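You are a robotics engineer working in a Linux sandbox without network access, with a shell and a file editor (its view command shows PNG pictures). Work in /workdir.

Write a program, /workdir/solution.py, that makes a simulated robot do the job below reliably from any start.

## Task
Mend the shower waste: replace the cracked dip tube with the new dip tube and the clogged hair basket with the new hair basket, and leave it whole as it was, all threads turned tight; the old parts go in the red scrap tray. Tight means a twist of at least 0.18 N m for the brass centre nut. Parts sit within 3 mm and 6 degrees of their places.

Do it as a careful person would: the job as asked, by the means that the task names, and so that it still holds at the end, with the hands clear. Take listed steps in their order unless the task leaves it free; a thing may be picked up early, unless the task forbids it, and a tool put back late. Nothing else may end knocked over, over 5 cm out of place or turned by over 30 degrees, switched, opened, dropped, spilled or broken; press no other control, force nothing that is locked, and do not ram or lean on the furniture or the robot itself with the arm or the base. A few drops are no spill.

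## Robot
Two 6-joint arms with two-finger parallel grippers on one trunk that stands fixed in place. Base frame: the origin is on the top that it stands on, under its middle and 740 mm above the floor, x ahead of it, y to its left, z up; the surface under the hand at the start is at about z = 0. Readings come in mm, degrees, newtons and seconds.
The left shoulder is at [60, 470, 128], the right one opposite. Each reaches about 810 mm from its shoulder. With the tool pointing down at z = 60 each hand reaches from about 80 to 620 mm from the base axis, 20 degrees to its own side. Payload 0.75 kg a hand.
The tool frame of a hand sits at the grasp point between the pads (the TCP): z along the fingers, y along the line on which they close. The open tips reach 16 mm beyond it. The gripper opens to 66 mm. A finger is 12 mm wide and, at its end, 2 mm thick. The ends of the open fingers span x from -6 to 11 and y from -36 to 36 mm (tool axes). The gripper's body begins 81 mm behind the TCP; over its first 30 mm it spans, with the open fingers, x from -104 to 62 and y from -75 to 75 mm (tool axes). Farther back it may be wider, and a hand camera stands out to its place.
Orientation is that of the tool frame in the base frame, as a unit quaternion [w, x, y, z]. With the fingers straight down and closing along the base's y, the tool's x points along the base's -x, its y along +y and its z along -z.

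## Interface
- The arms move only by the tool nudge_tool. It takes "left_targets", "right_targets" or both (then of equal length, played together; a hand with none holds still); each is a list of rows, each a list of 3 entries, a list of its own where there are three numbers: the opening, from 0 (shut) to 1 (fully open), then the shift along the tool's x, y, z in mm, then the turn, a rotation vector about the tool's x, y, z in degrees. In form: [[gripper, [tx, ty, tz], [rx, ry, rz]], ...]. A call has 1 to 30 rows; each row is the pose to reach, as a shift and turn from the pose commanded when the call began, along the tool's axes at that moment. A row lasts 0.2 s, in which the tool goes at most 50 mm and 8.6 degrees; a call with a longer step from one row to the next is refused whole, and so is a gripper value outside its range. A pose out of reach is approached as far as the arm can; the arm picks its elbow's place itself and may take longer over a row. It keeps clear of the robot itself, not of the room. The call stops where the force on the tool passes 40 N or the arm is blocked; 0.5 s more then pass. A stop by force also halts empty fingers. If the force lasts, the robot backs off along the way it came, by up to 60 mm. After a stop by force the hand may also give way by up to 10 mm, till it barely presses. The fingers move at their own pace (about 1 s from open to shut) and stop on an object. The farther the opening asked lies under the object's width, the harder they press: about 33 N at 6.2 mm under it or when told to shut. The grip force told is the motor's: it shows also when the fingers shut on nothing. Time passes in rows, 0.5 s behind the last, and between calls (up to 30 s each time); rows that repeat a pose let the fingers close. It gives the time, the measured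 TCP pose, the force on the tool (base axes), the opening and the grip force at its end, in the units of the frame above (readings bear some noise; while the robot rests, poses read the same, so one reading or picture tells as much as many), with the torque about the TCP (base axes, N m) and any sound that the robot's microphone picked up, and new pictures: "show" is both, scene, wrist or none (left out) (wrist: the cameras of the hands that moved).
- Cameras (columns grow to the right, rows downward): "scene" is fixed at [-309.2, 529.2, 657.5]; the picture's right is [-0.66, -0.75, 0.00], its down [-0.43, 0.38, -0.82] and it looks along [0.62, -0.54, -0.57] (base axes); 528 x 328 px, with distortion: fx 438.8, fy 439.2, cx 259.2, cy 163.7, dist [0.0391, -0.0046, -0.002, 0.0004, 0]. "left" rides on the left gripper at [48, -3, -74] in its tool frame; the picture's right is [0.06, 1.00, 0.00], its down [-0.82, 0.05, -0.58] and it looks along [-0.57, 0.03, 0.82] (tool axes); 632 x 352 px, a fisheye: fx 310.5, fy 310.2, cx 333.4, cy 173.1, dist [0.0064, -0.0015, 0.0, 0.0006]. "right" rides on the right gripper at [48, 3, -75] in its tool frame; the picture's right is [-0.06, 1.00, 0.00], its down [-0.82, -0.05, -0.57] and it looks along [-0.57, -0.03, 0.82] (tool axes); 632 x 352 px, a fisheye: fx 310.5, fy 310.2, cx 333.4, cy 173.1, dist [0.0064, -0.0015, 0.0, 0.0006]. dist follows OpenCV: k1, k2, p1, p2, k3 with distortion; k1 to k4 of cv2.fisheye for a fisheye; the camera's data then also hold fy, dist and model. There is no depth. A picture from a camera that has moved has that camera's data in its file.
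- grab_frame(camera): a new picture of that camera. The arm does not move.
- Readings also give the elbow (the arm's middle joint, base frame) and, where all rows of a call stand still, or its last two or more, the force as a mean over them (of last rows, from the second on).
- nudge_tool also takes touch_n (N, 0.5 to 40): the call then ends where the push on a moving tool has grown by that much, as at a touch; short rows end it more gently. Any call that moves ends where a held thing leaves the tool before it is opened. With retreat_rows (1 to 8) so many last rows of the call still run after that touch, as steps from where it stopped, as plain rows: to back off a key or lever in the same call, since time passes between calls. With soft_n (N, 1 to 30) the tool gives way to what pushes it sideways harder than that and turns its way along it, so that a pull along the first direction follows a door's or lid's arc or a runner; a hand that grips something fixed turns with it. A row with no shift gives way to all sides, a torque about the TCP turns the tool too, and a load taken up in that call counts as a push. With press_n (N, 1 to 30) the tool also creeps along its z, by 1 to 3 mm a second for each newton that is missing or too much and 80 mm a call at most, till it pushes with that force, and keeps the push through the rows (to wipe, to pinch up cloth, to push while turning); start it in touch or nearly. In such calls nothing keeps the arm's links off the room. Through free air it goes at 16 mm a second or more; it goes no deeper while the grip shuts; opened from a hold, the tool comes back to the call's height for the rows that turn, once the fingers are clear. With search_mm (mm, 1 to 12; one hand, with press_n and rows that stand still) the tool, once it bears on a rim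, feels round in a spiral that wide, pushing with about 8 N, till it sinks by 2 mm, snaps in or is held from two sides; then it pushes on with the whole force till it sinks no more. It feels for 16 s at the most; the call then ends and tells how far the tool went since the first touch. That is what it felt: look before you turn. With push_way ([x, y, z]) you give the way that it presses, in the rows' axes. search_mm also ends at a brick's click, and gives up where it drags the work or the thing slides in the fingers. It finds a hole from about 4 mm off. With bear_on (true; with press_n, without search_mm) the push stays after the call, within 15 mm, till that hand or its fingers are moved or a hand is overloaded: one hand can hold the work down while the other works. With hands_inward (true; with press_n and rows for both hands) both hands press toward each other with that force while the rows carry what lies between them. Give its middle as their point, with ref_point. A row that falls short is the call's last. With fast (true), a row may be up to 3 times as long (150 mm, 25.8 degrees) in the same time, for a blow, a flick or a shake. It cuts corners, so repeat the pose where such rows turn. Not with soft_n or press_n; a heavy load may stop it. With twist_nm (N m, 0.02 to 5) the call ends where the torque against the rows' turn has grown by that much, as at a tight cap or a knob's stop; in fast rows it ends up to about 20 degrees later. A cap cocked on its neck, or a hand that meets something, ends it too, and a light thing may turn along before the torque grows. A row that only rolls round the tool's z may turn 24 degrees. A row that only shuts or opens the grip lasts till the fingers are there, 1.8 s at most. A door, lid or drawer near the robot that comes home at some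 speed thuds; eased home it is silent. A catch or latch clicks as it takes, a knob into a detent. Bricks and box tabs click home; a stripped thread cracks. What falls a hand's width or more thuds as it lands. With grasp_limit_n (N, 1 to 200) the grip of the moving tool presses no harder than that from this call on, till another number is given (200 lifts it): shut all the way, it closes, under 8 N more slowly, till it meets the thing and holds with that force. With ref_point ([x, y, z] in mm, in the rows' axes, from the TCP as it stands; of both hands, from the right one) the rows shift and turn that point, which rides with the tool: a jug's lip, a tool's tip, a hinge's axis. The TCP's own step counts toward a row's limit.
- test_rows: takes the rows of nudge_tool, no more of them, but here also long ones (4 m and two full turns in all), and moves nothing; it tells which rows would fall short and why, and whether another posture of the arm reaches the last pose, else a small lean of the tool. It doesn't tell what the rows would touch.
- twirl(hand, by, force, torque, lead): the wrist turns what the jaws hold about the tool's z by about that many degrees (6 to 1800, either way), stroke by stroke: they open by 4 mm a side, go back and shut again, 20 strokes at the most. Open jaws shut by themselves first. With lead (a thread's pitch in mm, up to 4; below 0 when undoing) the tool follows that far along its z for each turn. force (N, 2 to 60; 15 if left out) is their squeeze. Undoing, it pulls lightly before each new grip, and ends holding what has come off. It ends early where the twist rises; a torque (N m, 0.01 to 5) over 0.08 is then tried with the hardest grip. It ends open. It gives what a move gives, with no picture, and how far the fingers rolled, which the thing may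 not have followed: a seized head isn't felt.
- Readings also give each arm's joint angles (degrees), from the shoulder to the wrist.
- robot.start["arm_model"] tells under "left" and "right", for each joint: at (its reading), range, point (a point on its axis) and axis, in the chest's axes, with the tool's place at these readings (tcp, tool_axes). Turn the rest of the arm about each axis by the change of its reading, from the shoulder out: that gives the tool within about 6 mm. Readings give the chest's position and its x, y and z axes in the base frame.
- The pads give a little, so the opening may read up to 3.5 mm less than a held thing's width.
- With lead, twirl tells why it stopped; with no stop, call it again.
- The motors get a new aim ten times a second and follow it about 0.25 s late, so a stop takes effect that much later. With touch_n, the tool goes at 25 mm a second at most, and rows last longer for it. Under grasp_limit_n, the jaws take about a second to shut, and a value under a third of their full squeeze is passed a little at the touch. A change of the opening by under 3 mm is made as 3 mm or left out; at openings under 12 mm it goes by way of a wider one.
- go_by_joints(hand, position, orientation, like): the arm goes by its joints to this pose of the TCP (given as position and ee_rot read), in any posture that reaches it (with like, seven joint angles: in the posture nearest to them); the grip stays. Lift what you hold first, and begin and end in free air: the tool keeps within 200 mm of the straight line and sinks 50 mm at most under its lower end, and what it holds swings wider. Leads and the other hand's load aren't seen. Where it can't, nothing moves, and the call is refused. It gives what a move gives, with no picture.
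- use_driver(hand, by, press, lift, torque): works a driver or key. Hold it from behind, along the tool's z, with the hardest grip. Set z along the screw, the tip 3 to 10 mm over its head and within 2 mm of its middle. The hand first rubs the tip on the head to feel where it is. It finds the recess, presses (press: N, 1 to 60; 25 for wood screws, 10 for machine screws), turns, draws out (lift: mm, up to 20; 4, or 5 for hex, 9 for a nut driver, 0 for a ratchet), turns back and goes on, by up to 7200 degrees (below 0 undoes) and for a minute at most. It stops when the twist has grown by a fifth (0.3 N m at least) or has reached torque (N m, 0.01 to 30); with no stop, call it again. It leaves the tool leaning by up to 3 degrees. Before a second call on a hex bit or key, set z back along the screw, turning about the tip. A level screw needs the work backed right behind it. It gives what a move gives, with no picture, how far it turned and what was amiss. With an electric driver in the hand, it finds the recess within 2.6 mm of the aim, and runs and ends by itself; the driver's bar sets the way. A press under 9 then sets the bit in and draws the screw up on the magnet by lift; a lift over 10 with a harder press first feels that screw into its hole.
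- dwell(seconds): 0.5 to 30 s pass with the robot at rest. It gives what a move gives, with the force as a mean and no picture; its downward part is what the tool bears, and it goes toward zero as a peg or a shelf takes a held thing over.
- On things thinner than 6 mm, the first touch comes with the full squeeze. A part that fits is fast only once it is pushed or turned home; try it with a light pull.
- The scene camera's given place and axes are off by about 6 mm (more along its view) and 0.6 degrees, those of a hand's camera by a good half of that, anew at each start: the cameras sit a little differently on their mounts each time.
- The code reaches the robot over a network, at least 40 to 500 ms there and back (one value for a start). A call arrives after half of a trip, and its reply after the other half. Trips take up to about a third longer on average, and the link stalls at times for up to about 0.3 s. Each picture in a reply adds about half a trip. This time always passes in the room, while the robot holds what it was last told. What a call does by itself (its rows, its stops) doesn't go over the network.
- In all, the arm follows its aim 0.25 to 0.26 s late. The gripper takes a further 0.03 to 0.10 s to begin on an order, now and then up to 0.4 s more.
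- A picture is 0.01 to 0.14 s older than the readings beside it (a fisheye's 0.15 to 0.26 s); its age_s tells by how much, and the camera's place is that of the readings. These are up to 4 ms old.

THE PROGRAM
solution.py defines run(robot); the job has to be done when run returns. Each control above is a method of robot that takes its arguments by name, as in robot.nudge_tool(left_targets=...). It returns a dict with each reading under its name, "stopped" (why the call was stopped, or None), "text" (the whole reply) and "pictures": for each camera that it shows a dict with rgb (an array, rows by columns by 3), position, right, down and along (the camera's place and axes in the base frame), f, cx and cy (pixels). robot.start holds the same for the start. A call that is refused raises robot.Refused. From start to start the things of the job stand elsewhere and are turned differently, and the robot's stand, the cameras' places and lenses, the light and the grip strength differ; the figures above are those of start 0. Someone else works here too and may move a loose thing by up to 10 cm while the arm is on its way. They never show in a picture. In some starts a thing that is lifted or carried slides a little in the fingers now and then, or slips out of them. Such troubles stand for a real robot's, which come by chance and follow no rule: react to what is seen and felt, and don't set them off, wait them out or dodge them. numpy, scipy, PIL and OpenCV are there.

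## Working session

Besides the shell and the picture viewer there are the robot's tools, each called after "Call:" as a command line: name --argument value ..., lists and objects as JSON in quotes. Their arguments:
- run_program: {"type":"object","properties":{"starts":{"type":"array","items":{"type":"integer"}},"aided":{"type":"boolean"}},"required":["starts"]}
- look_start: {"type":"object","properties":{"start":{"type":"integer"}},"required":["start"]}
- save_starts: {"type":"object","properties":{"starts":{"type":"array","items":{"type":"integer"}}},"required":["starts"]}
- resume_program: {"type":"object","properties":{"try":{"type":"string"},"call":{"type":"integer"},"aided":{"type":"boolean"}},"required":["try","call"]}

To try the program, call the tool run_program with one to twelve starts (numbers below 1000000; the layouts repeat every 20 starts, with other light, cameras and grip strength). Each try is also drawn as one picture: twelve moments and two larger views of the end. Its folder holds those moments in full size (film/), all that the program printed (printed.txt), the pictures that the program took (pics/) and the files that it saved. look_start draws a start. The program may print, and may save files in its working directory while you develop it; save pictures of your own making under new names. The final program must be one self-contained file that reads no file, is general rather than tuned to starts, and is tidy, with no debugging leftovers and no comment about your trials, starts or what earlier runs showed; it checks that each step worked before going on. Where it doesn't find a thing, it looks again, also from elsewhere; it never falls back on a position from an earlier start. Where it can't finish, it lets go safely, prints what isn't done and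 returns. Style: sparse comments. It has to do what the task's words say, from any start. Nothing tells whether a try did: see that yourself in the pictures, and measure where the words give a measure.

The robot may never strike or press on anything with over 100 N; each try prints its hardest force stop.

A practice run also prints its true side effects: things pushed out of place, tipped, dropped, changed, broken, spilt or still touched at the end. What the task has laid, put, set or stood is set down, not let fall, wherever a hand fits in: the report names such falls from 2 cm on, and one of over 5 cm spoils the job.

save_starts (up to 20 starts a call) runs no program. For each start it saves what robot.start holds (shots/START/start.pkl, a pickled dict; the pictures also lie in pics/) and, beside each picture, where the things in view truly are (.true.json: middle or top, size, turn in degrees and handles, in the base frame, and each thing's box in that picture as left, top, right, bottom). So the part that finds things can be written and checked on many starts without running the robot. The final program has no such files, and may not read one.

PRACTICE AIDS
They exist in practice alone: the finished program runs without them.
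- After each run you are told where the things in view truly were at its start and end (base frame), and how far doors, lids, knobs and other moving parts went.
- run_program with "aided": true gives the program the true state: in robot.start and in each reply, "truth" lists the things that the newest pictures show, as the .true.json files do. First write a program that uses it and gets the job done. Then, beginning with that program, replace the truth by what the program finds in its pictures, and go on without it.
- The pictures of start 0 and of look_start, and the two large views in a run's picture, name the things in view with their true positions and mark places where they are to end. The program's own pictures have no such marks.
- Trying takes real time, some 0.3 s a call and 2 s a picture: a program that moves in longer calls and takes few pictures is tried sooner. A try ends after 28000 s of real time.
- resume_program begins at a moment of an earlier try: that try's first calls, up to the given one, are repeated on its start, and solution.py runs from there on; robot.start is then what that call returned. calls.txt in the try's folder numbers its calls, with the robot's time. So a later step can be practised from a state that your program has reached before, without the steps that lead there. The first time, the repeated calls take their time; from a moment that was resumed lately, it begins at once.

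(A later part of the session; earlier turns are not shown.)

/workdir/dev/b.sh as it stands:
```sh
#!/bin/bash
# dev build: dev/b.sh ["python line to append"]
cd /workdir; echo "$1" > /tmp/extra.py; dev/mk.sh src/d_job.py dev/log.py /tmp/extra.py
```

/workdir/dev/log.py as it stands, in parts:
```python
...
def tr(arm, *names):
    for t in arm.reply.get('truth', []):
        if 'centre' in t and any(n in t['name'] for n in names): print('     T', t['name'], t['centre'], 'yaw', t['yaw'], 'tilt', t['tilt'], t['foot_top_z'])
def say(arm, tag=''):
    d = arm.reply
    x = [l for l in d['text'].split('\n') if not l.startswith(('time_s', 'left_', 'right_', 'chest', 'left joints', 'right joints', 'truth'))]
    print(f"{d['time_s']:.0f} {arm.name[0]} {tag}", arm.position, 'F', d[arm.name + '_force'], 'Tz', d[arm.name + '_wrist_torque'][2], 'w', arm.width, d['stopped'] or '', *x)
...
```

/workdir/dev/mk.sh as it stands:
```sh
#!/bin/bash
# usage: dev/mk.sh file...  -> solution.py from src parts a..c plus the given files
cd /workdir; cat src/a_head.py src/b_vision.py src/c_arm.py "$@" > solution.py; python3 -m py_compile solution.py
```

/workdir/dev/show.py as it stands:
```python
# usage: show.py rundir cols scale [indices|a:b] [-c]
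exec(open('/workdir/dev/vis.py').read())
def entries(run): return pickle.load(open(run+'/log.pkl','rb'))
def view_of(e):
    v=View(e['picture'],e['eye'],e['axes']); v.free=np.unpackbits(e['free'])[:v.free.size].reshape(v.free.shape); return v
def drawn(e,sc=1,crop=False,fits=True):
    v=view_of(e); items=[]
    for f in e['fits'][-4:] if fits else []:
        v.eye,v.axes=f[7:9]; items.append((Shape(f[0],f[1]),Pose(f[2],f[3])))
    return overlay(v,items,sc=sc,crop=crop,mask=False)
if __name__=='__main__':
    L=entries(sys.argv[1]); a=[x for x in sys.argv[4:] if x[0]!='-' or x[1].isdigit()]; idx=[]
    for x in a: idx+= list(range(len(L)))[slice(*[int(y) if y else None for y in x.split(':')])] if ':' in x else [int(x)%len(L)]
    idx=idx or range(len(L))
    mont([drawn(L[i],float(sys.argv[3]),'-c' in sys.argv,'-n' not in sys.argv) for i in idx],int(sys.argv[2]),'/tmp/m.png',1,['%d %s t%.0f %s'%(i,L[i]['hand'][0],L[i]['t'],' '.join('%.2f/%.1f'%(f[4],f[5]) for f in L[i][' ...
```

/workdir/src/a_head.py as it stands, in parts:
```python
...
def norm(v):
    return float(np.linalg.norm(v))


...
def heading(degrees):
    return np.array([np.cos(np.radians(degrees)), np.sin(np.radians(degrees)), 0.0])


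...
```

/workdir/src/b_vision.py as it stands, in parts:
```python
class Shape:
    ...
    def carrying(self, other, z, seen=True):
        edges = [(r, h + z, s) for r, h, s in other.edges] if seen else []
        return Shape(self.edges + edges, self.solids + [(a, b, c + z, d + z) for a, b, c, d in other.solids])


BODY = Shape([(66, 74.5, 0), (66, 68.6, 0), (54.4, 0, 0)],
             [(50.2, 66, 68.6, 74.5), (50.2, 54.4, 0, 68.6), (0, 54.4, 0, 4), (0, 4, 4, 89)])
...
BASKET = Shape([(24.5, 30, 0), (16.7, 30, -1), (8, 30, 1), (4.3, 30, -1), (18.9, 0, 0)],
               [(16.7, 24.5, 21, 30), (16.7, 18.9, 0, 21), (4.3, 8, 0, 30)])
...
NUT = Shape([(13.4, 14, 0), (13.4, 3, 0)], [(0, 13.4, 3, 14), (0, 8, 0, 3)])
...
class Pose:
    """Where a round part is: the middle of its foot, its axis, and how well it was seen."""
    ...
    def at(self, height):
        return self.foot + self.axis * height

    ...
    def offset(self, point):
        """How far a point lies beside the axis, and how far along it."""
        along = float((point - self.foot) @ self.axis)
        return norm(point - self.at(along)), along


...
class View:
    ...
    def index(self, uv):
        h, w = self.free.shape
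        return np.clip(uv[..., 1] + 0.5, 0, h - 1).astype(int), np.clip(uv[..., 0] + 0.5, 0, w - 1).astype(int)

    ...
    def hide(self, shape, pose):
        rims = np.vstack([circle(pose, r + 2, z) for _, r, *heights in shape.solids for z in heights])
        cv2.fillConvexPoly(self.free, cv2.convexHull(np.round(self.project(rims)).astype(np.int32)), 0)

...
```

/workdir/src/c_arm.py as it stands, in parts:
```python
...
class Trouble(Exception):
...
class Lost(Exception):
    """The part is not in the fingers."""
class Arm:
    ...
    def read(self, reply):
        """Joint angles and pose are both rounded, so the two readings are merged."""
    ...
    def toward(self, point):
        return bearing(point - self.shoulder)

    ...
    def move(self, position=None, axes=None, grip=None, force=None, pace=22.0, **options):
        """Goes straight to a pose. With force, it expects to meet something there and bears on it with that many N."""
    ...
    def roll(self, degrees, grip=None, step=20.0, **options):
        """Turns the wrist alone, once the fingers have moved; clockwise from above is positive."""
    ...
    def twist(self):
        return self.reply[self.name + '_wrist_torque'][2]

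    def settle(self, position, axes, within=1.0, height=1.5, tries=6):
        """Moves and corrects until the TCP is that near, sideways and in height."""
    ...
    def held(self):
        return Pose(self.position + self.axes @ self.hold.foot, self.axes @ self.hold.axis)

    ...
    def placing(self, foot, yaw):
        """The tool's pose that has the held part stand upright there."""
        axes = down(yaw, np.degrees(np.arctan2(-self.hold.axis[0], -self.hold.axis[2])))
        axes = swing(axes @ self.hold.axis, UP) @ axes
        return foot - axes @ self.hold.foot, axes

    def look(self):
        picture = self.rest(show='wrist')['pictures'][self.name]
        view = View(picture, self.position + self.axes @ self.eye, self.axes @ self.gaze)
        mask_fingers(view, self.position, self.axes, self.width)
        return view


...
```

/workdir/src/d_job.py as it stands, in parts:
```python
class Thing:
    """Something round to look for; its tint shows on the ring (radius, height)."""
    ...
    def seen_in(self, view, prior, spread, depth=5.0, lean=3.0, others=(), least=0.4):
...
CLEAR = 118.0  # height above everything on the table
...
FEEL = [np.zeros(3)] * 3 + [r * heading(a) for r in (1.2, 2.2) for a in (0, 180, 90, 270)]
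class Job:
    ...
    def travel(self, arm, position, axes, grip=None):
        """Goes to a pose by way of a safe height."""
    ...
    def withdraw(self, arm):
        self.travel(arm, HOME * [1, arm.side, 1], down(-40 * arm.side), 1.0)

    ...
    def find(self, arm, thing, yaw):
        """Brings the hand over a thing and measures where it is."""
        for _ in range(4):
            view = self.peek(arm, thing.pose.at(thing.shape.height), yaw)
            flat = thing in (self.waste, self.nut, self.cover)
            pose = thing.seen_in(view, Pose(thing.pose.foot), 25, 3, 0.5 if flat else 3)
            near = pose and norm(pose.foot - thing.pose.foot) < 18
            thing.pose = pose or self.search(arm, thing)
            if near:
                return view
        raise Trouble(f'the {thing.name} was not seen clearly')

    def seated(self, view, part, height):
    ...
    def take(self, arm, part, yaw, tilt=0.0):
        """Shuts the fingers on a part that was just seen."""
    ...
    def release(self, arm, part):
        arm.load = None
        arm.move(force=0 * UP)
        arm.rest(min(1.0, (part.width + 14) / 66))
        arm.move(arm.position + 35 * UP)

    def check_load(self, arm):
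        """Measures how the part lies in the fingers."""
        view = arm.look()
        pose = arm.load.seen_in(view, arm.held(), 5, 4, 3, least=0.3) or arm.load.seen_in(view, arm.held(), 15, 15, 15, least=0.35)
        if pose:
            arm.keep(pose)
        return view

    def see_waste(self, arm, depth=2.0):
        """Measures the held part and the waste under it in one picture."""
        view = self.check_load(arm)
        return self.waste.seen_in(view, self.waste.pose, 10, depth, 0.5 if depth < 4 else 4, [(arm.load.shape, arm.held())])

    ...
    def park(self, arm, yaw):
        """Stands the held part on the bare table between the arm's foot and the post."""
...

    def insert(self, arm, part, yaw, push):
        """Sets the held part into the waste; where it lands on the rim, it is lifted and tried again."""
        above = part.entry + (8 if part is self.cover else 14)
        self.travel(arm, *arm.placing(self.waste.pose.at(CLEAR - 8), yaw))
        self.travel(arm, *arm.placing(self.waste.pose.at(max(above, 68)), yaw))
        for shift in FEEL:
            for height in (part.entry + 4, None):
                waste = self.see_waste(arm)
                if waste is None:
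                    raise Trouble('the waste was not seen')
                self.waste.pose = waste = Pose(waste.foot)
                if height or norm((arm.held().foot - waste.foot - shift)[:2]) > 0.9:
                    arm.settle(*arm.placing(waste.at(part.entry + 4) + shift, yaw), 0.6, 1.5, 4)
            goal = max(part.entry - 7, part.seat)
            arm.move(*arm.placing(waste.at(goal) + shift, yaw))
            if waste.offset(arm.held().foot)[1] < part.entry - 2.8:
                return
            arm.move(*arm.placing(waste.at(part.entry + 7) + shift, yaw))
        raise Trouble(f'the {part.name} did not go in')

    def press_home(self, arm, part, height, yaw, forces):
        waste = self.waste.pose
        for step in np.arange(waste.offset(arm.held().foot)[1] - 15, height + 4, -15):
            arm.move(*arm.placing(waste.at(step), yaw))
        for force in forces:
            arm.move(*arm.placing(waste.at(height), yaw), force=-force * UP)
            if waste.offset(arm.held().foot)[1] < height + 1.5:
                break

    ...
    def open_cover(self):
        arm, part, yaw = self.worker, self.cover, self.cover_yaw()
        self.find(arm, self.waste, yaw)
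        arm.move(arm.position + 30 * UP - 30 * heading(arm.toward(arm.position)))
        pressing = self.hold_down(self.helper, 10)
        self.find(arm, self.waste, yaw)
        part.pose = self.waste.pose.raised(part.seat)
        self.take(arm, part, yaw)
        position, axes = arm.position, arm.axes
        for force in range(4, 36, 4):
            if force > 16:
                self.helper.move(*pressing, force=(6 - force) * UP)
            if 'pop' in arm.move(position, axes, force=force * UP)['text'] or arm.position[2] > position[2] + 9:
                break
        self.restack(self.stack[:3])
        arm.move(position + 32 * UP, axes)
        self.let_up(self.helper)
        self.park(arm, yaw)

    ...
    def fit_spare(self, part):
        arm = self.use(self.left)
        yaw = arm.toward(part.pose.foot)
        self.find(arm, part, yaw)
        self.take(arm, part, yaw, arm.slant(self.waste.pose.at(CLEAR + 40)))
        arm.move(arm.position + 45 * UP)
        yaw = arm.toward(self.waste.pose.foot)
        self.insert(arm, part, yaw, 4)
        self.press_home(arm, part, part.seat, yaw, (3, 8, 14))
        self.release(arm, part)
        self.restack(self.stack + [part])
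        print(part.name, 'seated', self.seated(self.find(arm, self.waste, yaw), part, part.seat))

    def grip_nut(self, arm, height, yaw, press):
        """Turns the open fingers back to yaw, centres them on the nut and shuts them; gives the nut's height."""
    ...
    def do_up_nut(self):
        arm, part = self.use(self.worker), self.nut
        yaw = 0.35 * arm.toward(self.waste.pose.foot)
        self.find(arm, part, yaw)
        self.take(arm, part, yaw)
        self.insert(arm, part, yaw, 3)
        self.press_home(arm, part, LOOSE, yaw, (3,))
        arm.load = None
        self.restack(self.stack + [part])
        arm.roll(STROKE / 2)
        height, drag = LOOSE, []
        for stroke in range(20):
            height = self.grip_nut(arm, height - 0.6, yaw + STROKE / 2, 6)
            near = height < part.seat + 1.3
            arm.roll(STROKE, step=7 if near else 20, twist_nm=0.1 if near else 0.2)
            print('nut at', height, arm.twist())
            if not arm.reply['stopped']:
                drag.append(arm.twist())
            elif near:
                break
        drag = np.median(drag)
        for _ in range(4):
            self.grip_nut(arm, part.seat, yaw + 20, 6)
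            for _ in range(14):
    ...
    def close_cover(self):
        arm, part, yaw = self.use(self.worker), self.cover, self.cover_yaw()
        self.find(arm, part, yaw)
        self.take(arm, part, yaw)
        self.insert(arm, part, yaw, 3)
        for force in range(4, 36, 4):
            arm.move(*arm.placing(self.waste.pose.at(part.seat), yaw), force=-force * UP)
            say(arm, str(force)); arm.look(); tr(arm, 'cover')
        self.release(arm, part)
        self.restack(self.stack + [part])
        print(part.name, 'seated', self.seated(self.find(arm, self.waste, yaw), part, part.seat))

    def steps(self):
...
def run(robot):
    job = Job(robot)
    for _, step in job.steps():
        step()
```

View /tmp/m.png

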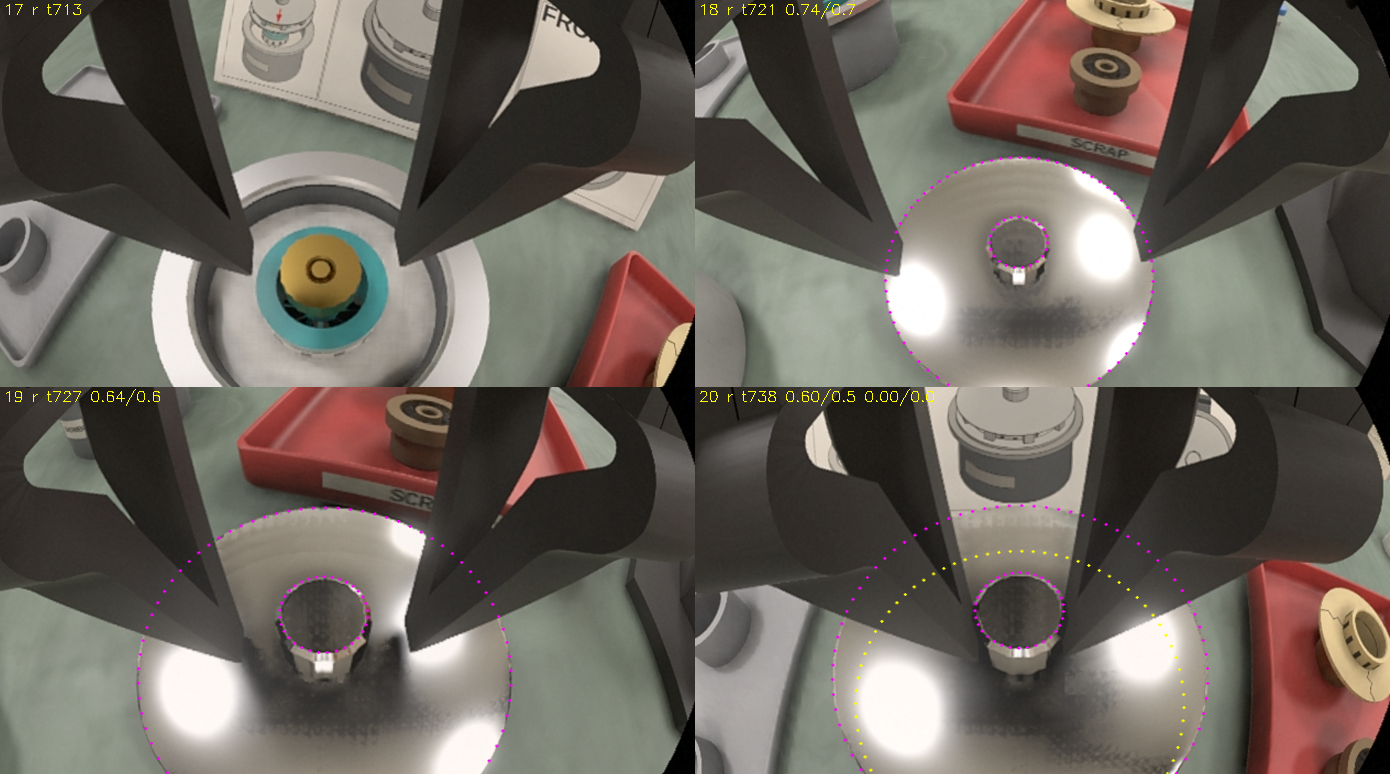

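```bash
cd /workdir; python3 - <<'E'
s=open('src/d_job.py').read()
a=s.index("    def insert("); b=s.index("    def press_home")
s=s[:a]+'''    def sight_waste(self, arm, yaw):
        """Looks past the held part to see whether the waste has been moved."""
        part = arm.load
        for shift in (2.4 * arm.side * part.shape.radius * heading(yaw + 90), -80 * heading(yaw), -140 * arm.side * heading(yaw + 90)):
            self.travel(arm, *arm.placing(self.waste.pose.at(CLEAR) + shift, yaw))
            view = self.check_load(arm)
            view.hide(part.shape, arm.held())
            pose = self.waste.seen_in(view, self.waste.pose, 110, 2, 0.5)
            print('sight', pose and (pose.foot - self.waste.pose.foot, round(pose.score, 2), round(pose.seen, 2)))
            if pose:
                if norm(pose.foot - self.waste.pose.foot) > 7:
                    self.waste.pose = Pose(pose.foot)
                return
        raise Trouble('the waste was not seen')

    def insert(self, arm, part, yaw):
        """Sets the held part into the waste; where it lands on the rim, it is lifted and tried again."""
        self.sight_waste(arm, yaw)
        self.travel(arm, *arm.placing(self.waste.pose.at(CLEAR - 8), yaw))
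        arm.move(*arm.placing(self.waste.pose.at(max(part.entry + 14, 68)), yaw))
        for shift in FEEL:
            for first in (True, False):
                self.waste.pose = waste = Pose((self.see_waste(arm) or self.waste.pose).foot)
                if first or norm((arm.held().foot - waste.foot - shift)[:2]) > 0.9:
                    arm.settle(*arm.placing(waste.at(part.entry + 4) + shift, yaw), 0.6, 1.5, 4)
            goal = max(part.entry - 7, part.seat)
            arm.move(*arm.placing(waste.at(goal) + shift, yaw))
            print('peck', shift, waste.offset(arm.held().foot)[1], arm.reply[arm.name + '_force']); 
            if waste.offset(arm.held().foot)[1] < part.entry - 2.8:
                return
            arm.move(*arm.placing(waste.at(part.entry + 7) + shift, yaw))
        raise Trouble(f'the {part.name} did not go in')

'''+s[b:]
s=s.replace("self.insert(arm, part, yaw, 4)","self.insert(arm, part, yaw)").replace("self.insert(arm, part, yaw, 3)","self.insert(arm, part, yaw)")
s=s.replace('''        self.find(arm, part, yaw)
        self.take(arm, part, yaw)
        self.insert(arm, part, yaw)
        for force in range(4, 36, 4):''','''        self.find(arm, self.waste, yaw)
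        self.find(arm, part, yaw)
        self.take(arm, part, yaw)
        self.insert(arm, part, yaw)
        for force in range(4, 36, 4):''')
s=s.replace("say(arm, str(force)); arm.look(); tr(arm, 'cover')","say(arm, str(force)); c = 'click' in arm.reply['text']; arm.look(); tr(arm, 'cover')\n            if c: break")
s=s.replace("print('nut at', height, arm.twist())","print('nut at %.1f' % height, arm.twist())")
open('src/d_job.py','w').write(s)
E
dev/b.sh "resume('029_start0', 7)"
```

```text
(no output)
```

Call:
resume_program --try "029_start0" --call 228 --aided true

```text
start 0: the program crashed; ended at 748 s after 141 calls; force stops 0; side effects: sw cover is still touched; picture: runs/034_start0/film.png
truly, at the start (base frame, mm): shower waste body middle [285.0, -32.0, 45.0], turned -95.0 degrees; new dip tube middle [269.0, 302.0, 28.0], turned -171.0 degrees; new hair basket middle [263.0, 166.0, 19.0], turned -88.0 degrees; chrome waste cover middle [275.0, -31.0, 90.0], turned -95.0 degrees; cracked dip tube middle [275.0, -31.0, 42.0], turned -95.0 degrees; red scrap tray top [252.0, -283.0, 4.0], turned -108.0 degrees; waste spares tray middle [275.0, 235.0, 19.0], turned -90.0 degrees; red scrap tray middle [252.0, -283.0, 14.0], turned -108.0 degrees; shower waste leaflet middle [533.0, -51.0, 133.0], turned -90.0 degrees
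truly, at the end (base frame, mm): shower waste body middle [285.0, -32.0, 45.0], turned -96.0 degrees; new dip tube middle [275.0, -31.0, 42.0], turned 161.0 degrees; new hair basket middle [276.0, -31.0, 60.0], turned -99.0 degrees; brass centre nut middle [275.0, -31.0, 82.0], turned -103.0 degrees; chrome waste cover middle [252.0, 78.0, 128.0], turned -97.0 degrees; cracked dip tube middle [294.0, -290.0, 28.0], turned -122.0 degrees; clogged hair basket middle [200.0, -258.0, 19.0], turned -107.0 degrees; red scrap tray top [252.0, -283.0, 4.0], turned -108.0 degrees; waste spares tray middle [275.0, 235.0, 19.0], turned -90.0 degrees; shower waste leaflet middle [533.0, -51.0, 133.0], turned -90.0 degrees; red scrap tray middle [252.0, -283.0, 14.0], turned -108.0 degrees; thread tape reel middle [412.0, 557.0, 23.0], turned -90.0 degrees; thread tape reel middle [410.0, 560.0, 8.0], turned -90.0 degrees
1 t481 do_up_nut 
5 t493 take right nut
10 t500 insert right nut
sight (array([-0.6, -0.4,  0.2]), 0.82, 0.34)
peck [0. 0. 0.] 84.00516697572809 [0.9, 1.7, 8.2]
nut at 83.7 0.05
nut at 83.0 0.02
nut at 82.1 0.02
nut at 81.6 0.06
nut at 80.8 0.0
nut at 80.3 0.03
nut at 79.6 0.03
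nut at 78.8 0.02
nut at 78.1 0.03
nut at 77.2 0.05
nut at 76.5 0.03
  ! 109 691.6 right stopped in row 28 (right hand): the torque grew by the amount asked; the commanded pose is now the measured one
nut at 75.9 -0.07
  twist 0.03 25.2
  twist 0.13 25.2
  twist 0.24 25.2
  twist 0.28 25.2
  twist 0.31 25.2
     T shower waste body [285.0, -32.0, 45.0] yaw -96.0 tilt 0 [0.0, 89.0]
     T brass centre nut [275.0, -31.0, 82.0] yaw -103.0 tilt 0 [75.0, 89.0]
[s8.pkl call 125]
125 t713 close_cover 
130 t724 take right cover
135 t731 insert right cover
sight None
sight None
Traceback (most recent call last):
  File "solution.py", line 1049, in run
    step()
    ~~~~^^
  File "solution.py", line 1144, in g
    try: return f()
                ~^^
  File "solution.py", line 1122, in g
    return f(self, *a, **k)
  File "solution.py", line 1028, in close_cover
    self.insert(arm, part, yaw)
    ~~~~~~~~~~~^^^^^^^^^^^^^^^^
  File "solution.py", line 1122, in g
    return f(self, *a, **k)
  File "solution.py", line 831, in insert
    self.sight_waste(arm, yaw)
    ~~~~~~~~~~~~~~~~^^^^^^^^^^
  File "solution.py", line 818, in sight_waste
    self.travel(arm, *arm.placing(self.waste.pose.at(CLEAR) + shift, yaw))
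    ~~~~~~~~~~~^^^^^^^^^^^^^^^^^^^^^^^^^^^^^^^^^^^^^^^^^^^^^^^^^^^^^^^^^^^
  File "solution.py", line 644, in travel
    raise Trouble(f'the {arm.name} hand did not get to {position.round()}')
<run_path>.Trouble: the right hand did not get to [275. 109. 167.]
```

```bash
cd /workdir; python3 dev/show.py runs/034_start0 3 0.8 -12:
```

```text
(no output)
```

View /tmp/m.png

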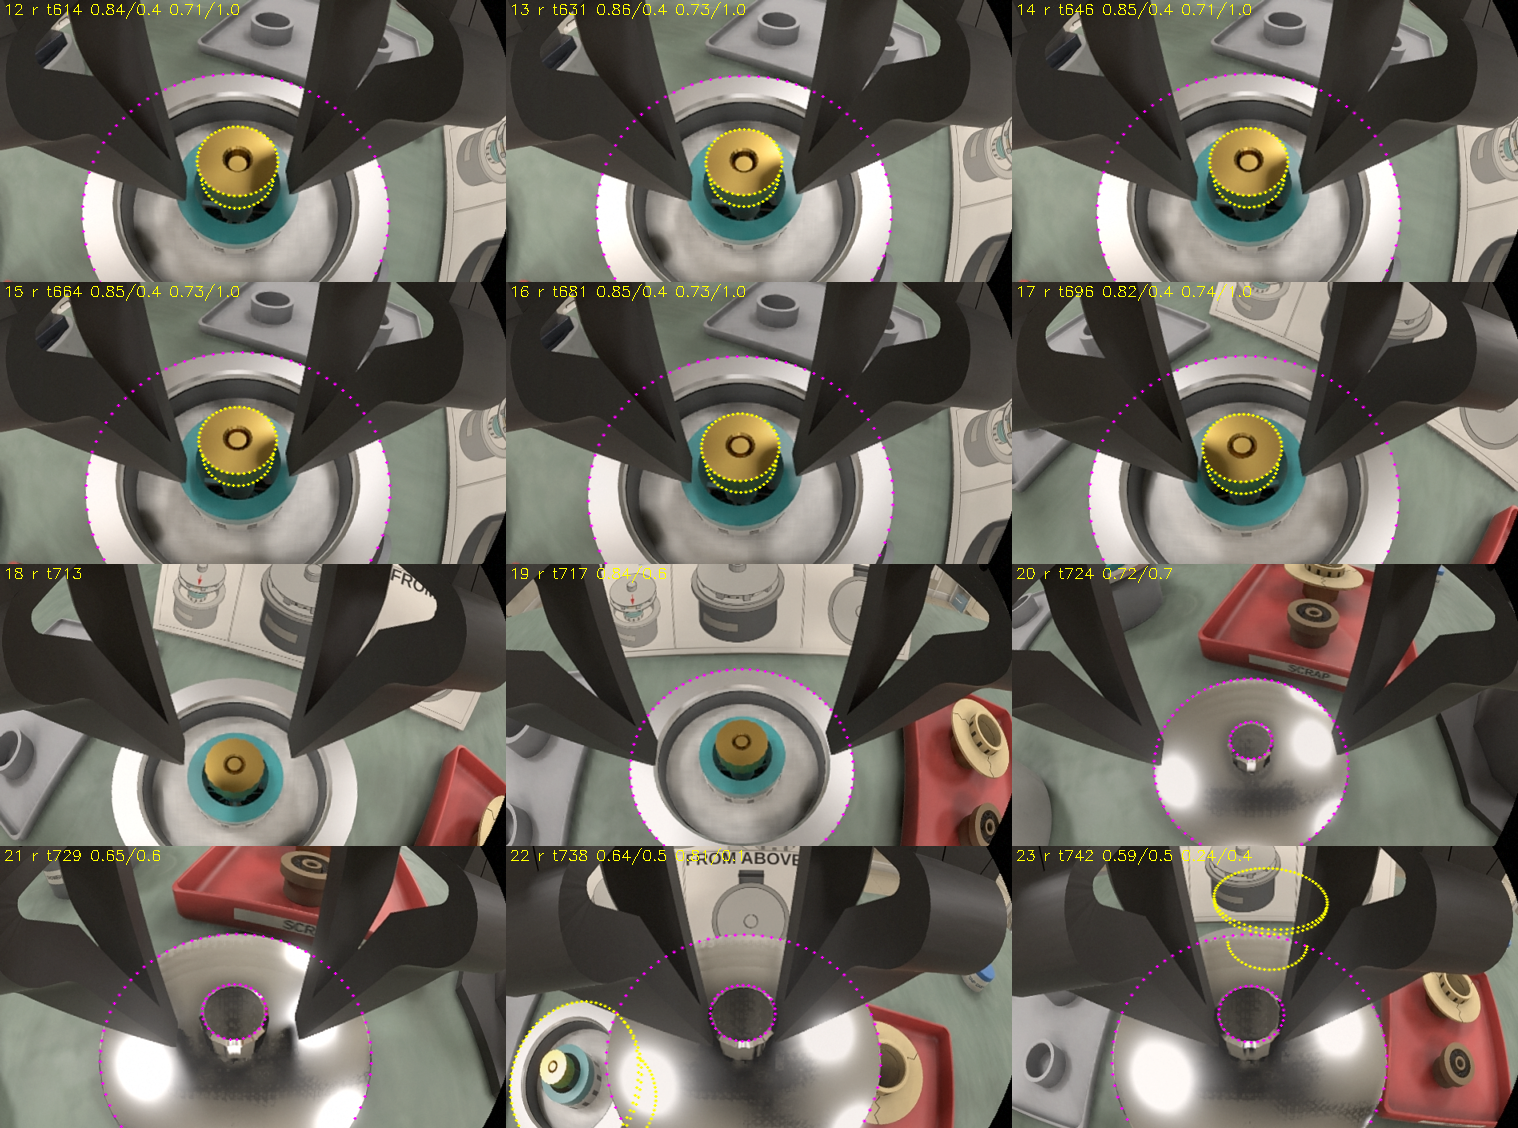

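```bash
cd /workdir; python3 - <<'E'
s=open('src/d_job.py').read()
a=s.index("    def sight_waste("); b=s.index("    def press_home")
s=s[:a]+'''    def sight_waste(self, arm, yaw):
        """Checks that the waste is still there; the cover hides it from above, so it is then seen from the side."""
        part, waste = arm.load, self.waste.pose
        if part is not self.cover:
            self.travel(arm, *arm.placing(waste.at(CLEAR - 8), yaw))
            return self.see_waste(arm)
        way = arm.toward(waste.foot)
        self.travel(arm, *arm.placing(waste.at(CLEAR) - 165 * heading(way), way + 95 * arm.side))
        view = self.check_load(arm)
        view.hide(part.shape, arm.held())
        pose = Thing('waste', BODY.carrying(BASKET, 45).carrying(NUT, 76)).seen_in(view, waste, 12, 2, 0.5, least=0.3)
        print('sight', pose and (pose.foot - waste.foot, round(pose.score, 2), round(pose.seen, 2)))
        return pose and norm(pose.foot - waste.foot) < 9

    def insert(self, arm, part, yaw):
        """Sets the held part into the waste; where it lands on the rim, it is lifted and tried again."""
        if self.sight_waste(arm, yaw):
            self.travel(arm, *arm.placing(self.waste.pose.at(CLEAR - 8), yaw))
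            arm.move(*arm.placing(self.waste.pose.at(max(part.entry + 14, 68)), yaw))
            for shift in FEEL:
                for first in (True, False):
                    self.waste.pose = waste = Pose((self.see_waste(arm) or self.waste.pose).foot)
                    if first or norm((arm.held().foot - waste.foot - shift)[:2]) > 0.9:
                        arm.settle(*arm.placing(waste.at(part.entry + 4) + shift, yaw), 0.6, 1.5, 4)
                arm.move(*arm.placing(waste.at(max(part.entry - 7, part.seat)) + shift, yaw))
                print('peck', shift, '%.1f' % waste.offset(arm.held().foot)[1], arm.reply[arm.name + '_force'])
                if waste.offset(arm.held().foot)[1] < part.entry - 2.8:
                    return
                arm.move(*arm.placing(waste.at(part.entry + 7) + shift, yaw))
        self.park(arm, yaw)
        self.find(arm, self.waste, yaw)
        raise Lost()

'''+s[b:]
s=s.replace('''        for _ in range(4):
            self.grip_nut(arm, part.seat, yaw + 20, 6)
            for _ in range(14):
                arm.roll(3)
                print('  twist %.2f' % (arm.twist() - drag), arm.width)
                if arm.twist() - drag > 0.3:
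                    self.release(arm, part)
                    arm.look(); tr(arm, 'nut', 'body')
                    return
''','''        for enough in (0.33, 0.3, 0.27, 0.24, 0.22):
            self.grip_nut(arm, part.seat, yaw + 20, 6)
            twists = [0]
            while len(twists) < 15 and min(twists[-2:]) < 0.33:
                arm.roll(3)
                twists.append(arm.twist() - drag)
            print('twists', np.round(np.array(twists) * 100).astype(int))
            if np.convolve(twists, [0.5, 0.5]).max() >= enough:
                self.release(arm, part)
                arm.look(); tr(arm, 'nut', 'body')
                return
''')
s=s.replace("            print('nut at %.1f' % height, arm.twist())\n","            print('%.1f' % height, end=' ')\n")
s=s.replace('''    for _, step in job.steps():
        step()
''','''    for _, step in job.steps():
        for _ in range(3):
            try:
                step()
                break
            except Lost:
                print('LOST'); import traceback; print(''.join(traceback.format_tb(__import__('sys').exc_info()[2])[-3:]))
                for arm in job.arms:
                    arm.look(); tr(arm, '')
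        else:
            return
    for arm in job.arms:
        job.withdraw(arm)
''')
open('src/d_job.py','w').write(s)
E
dev/b.sh
```

```text
(no output)
```

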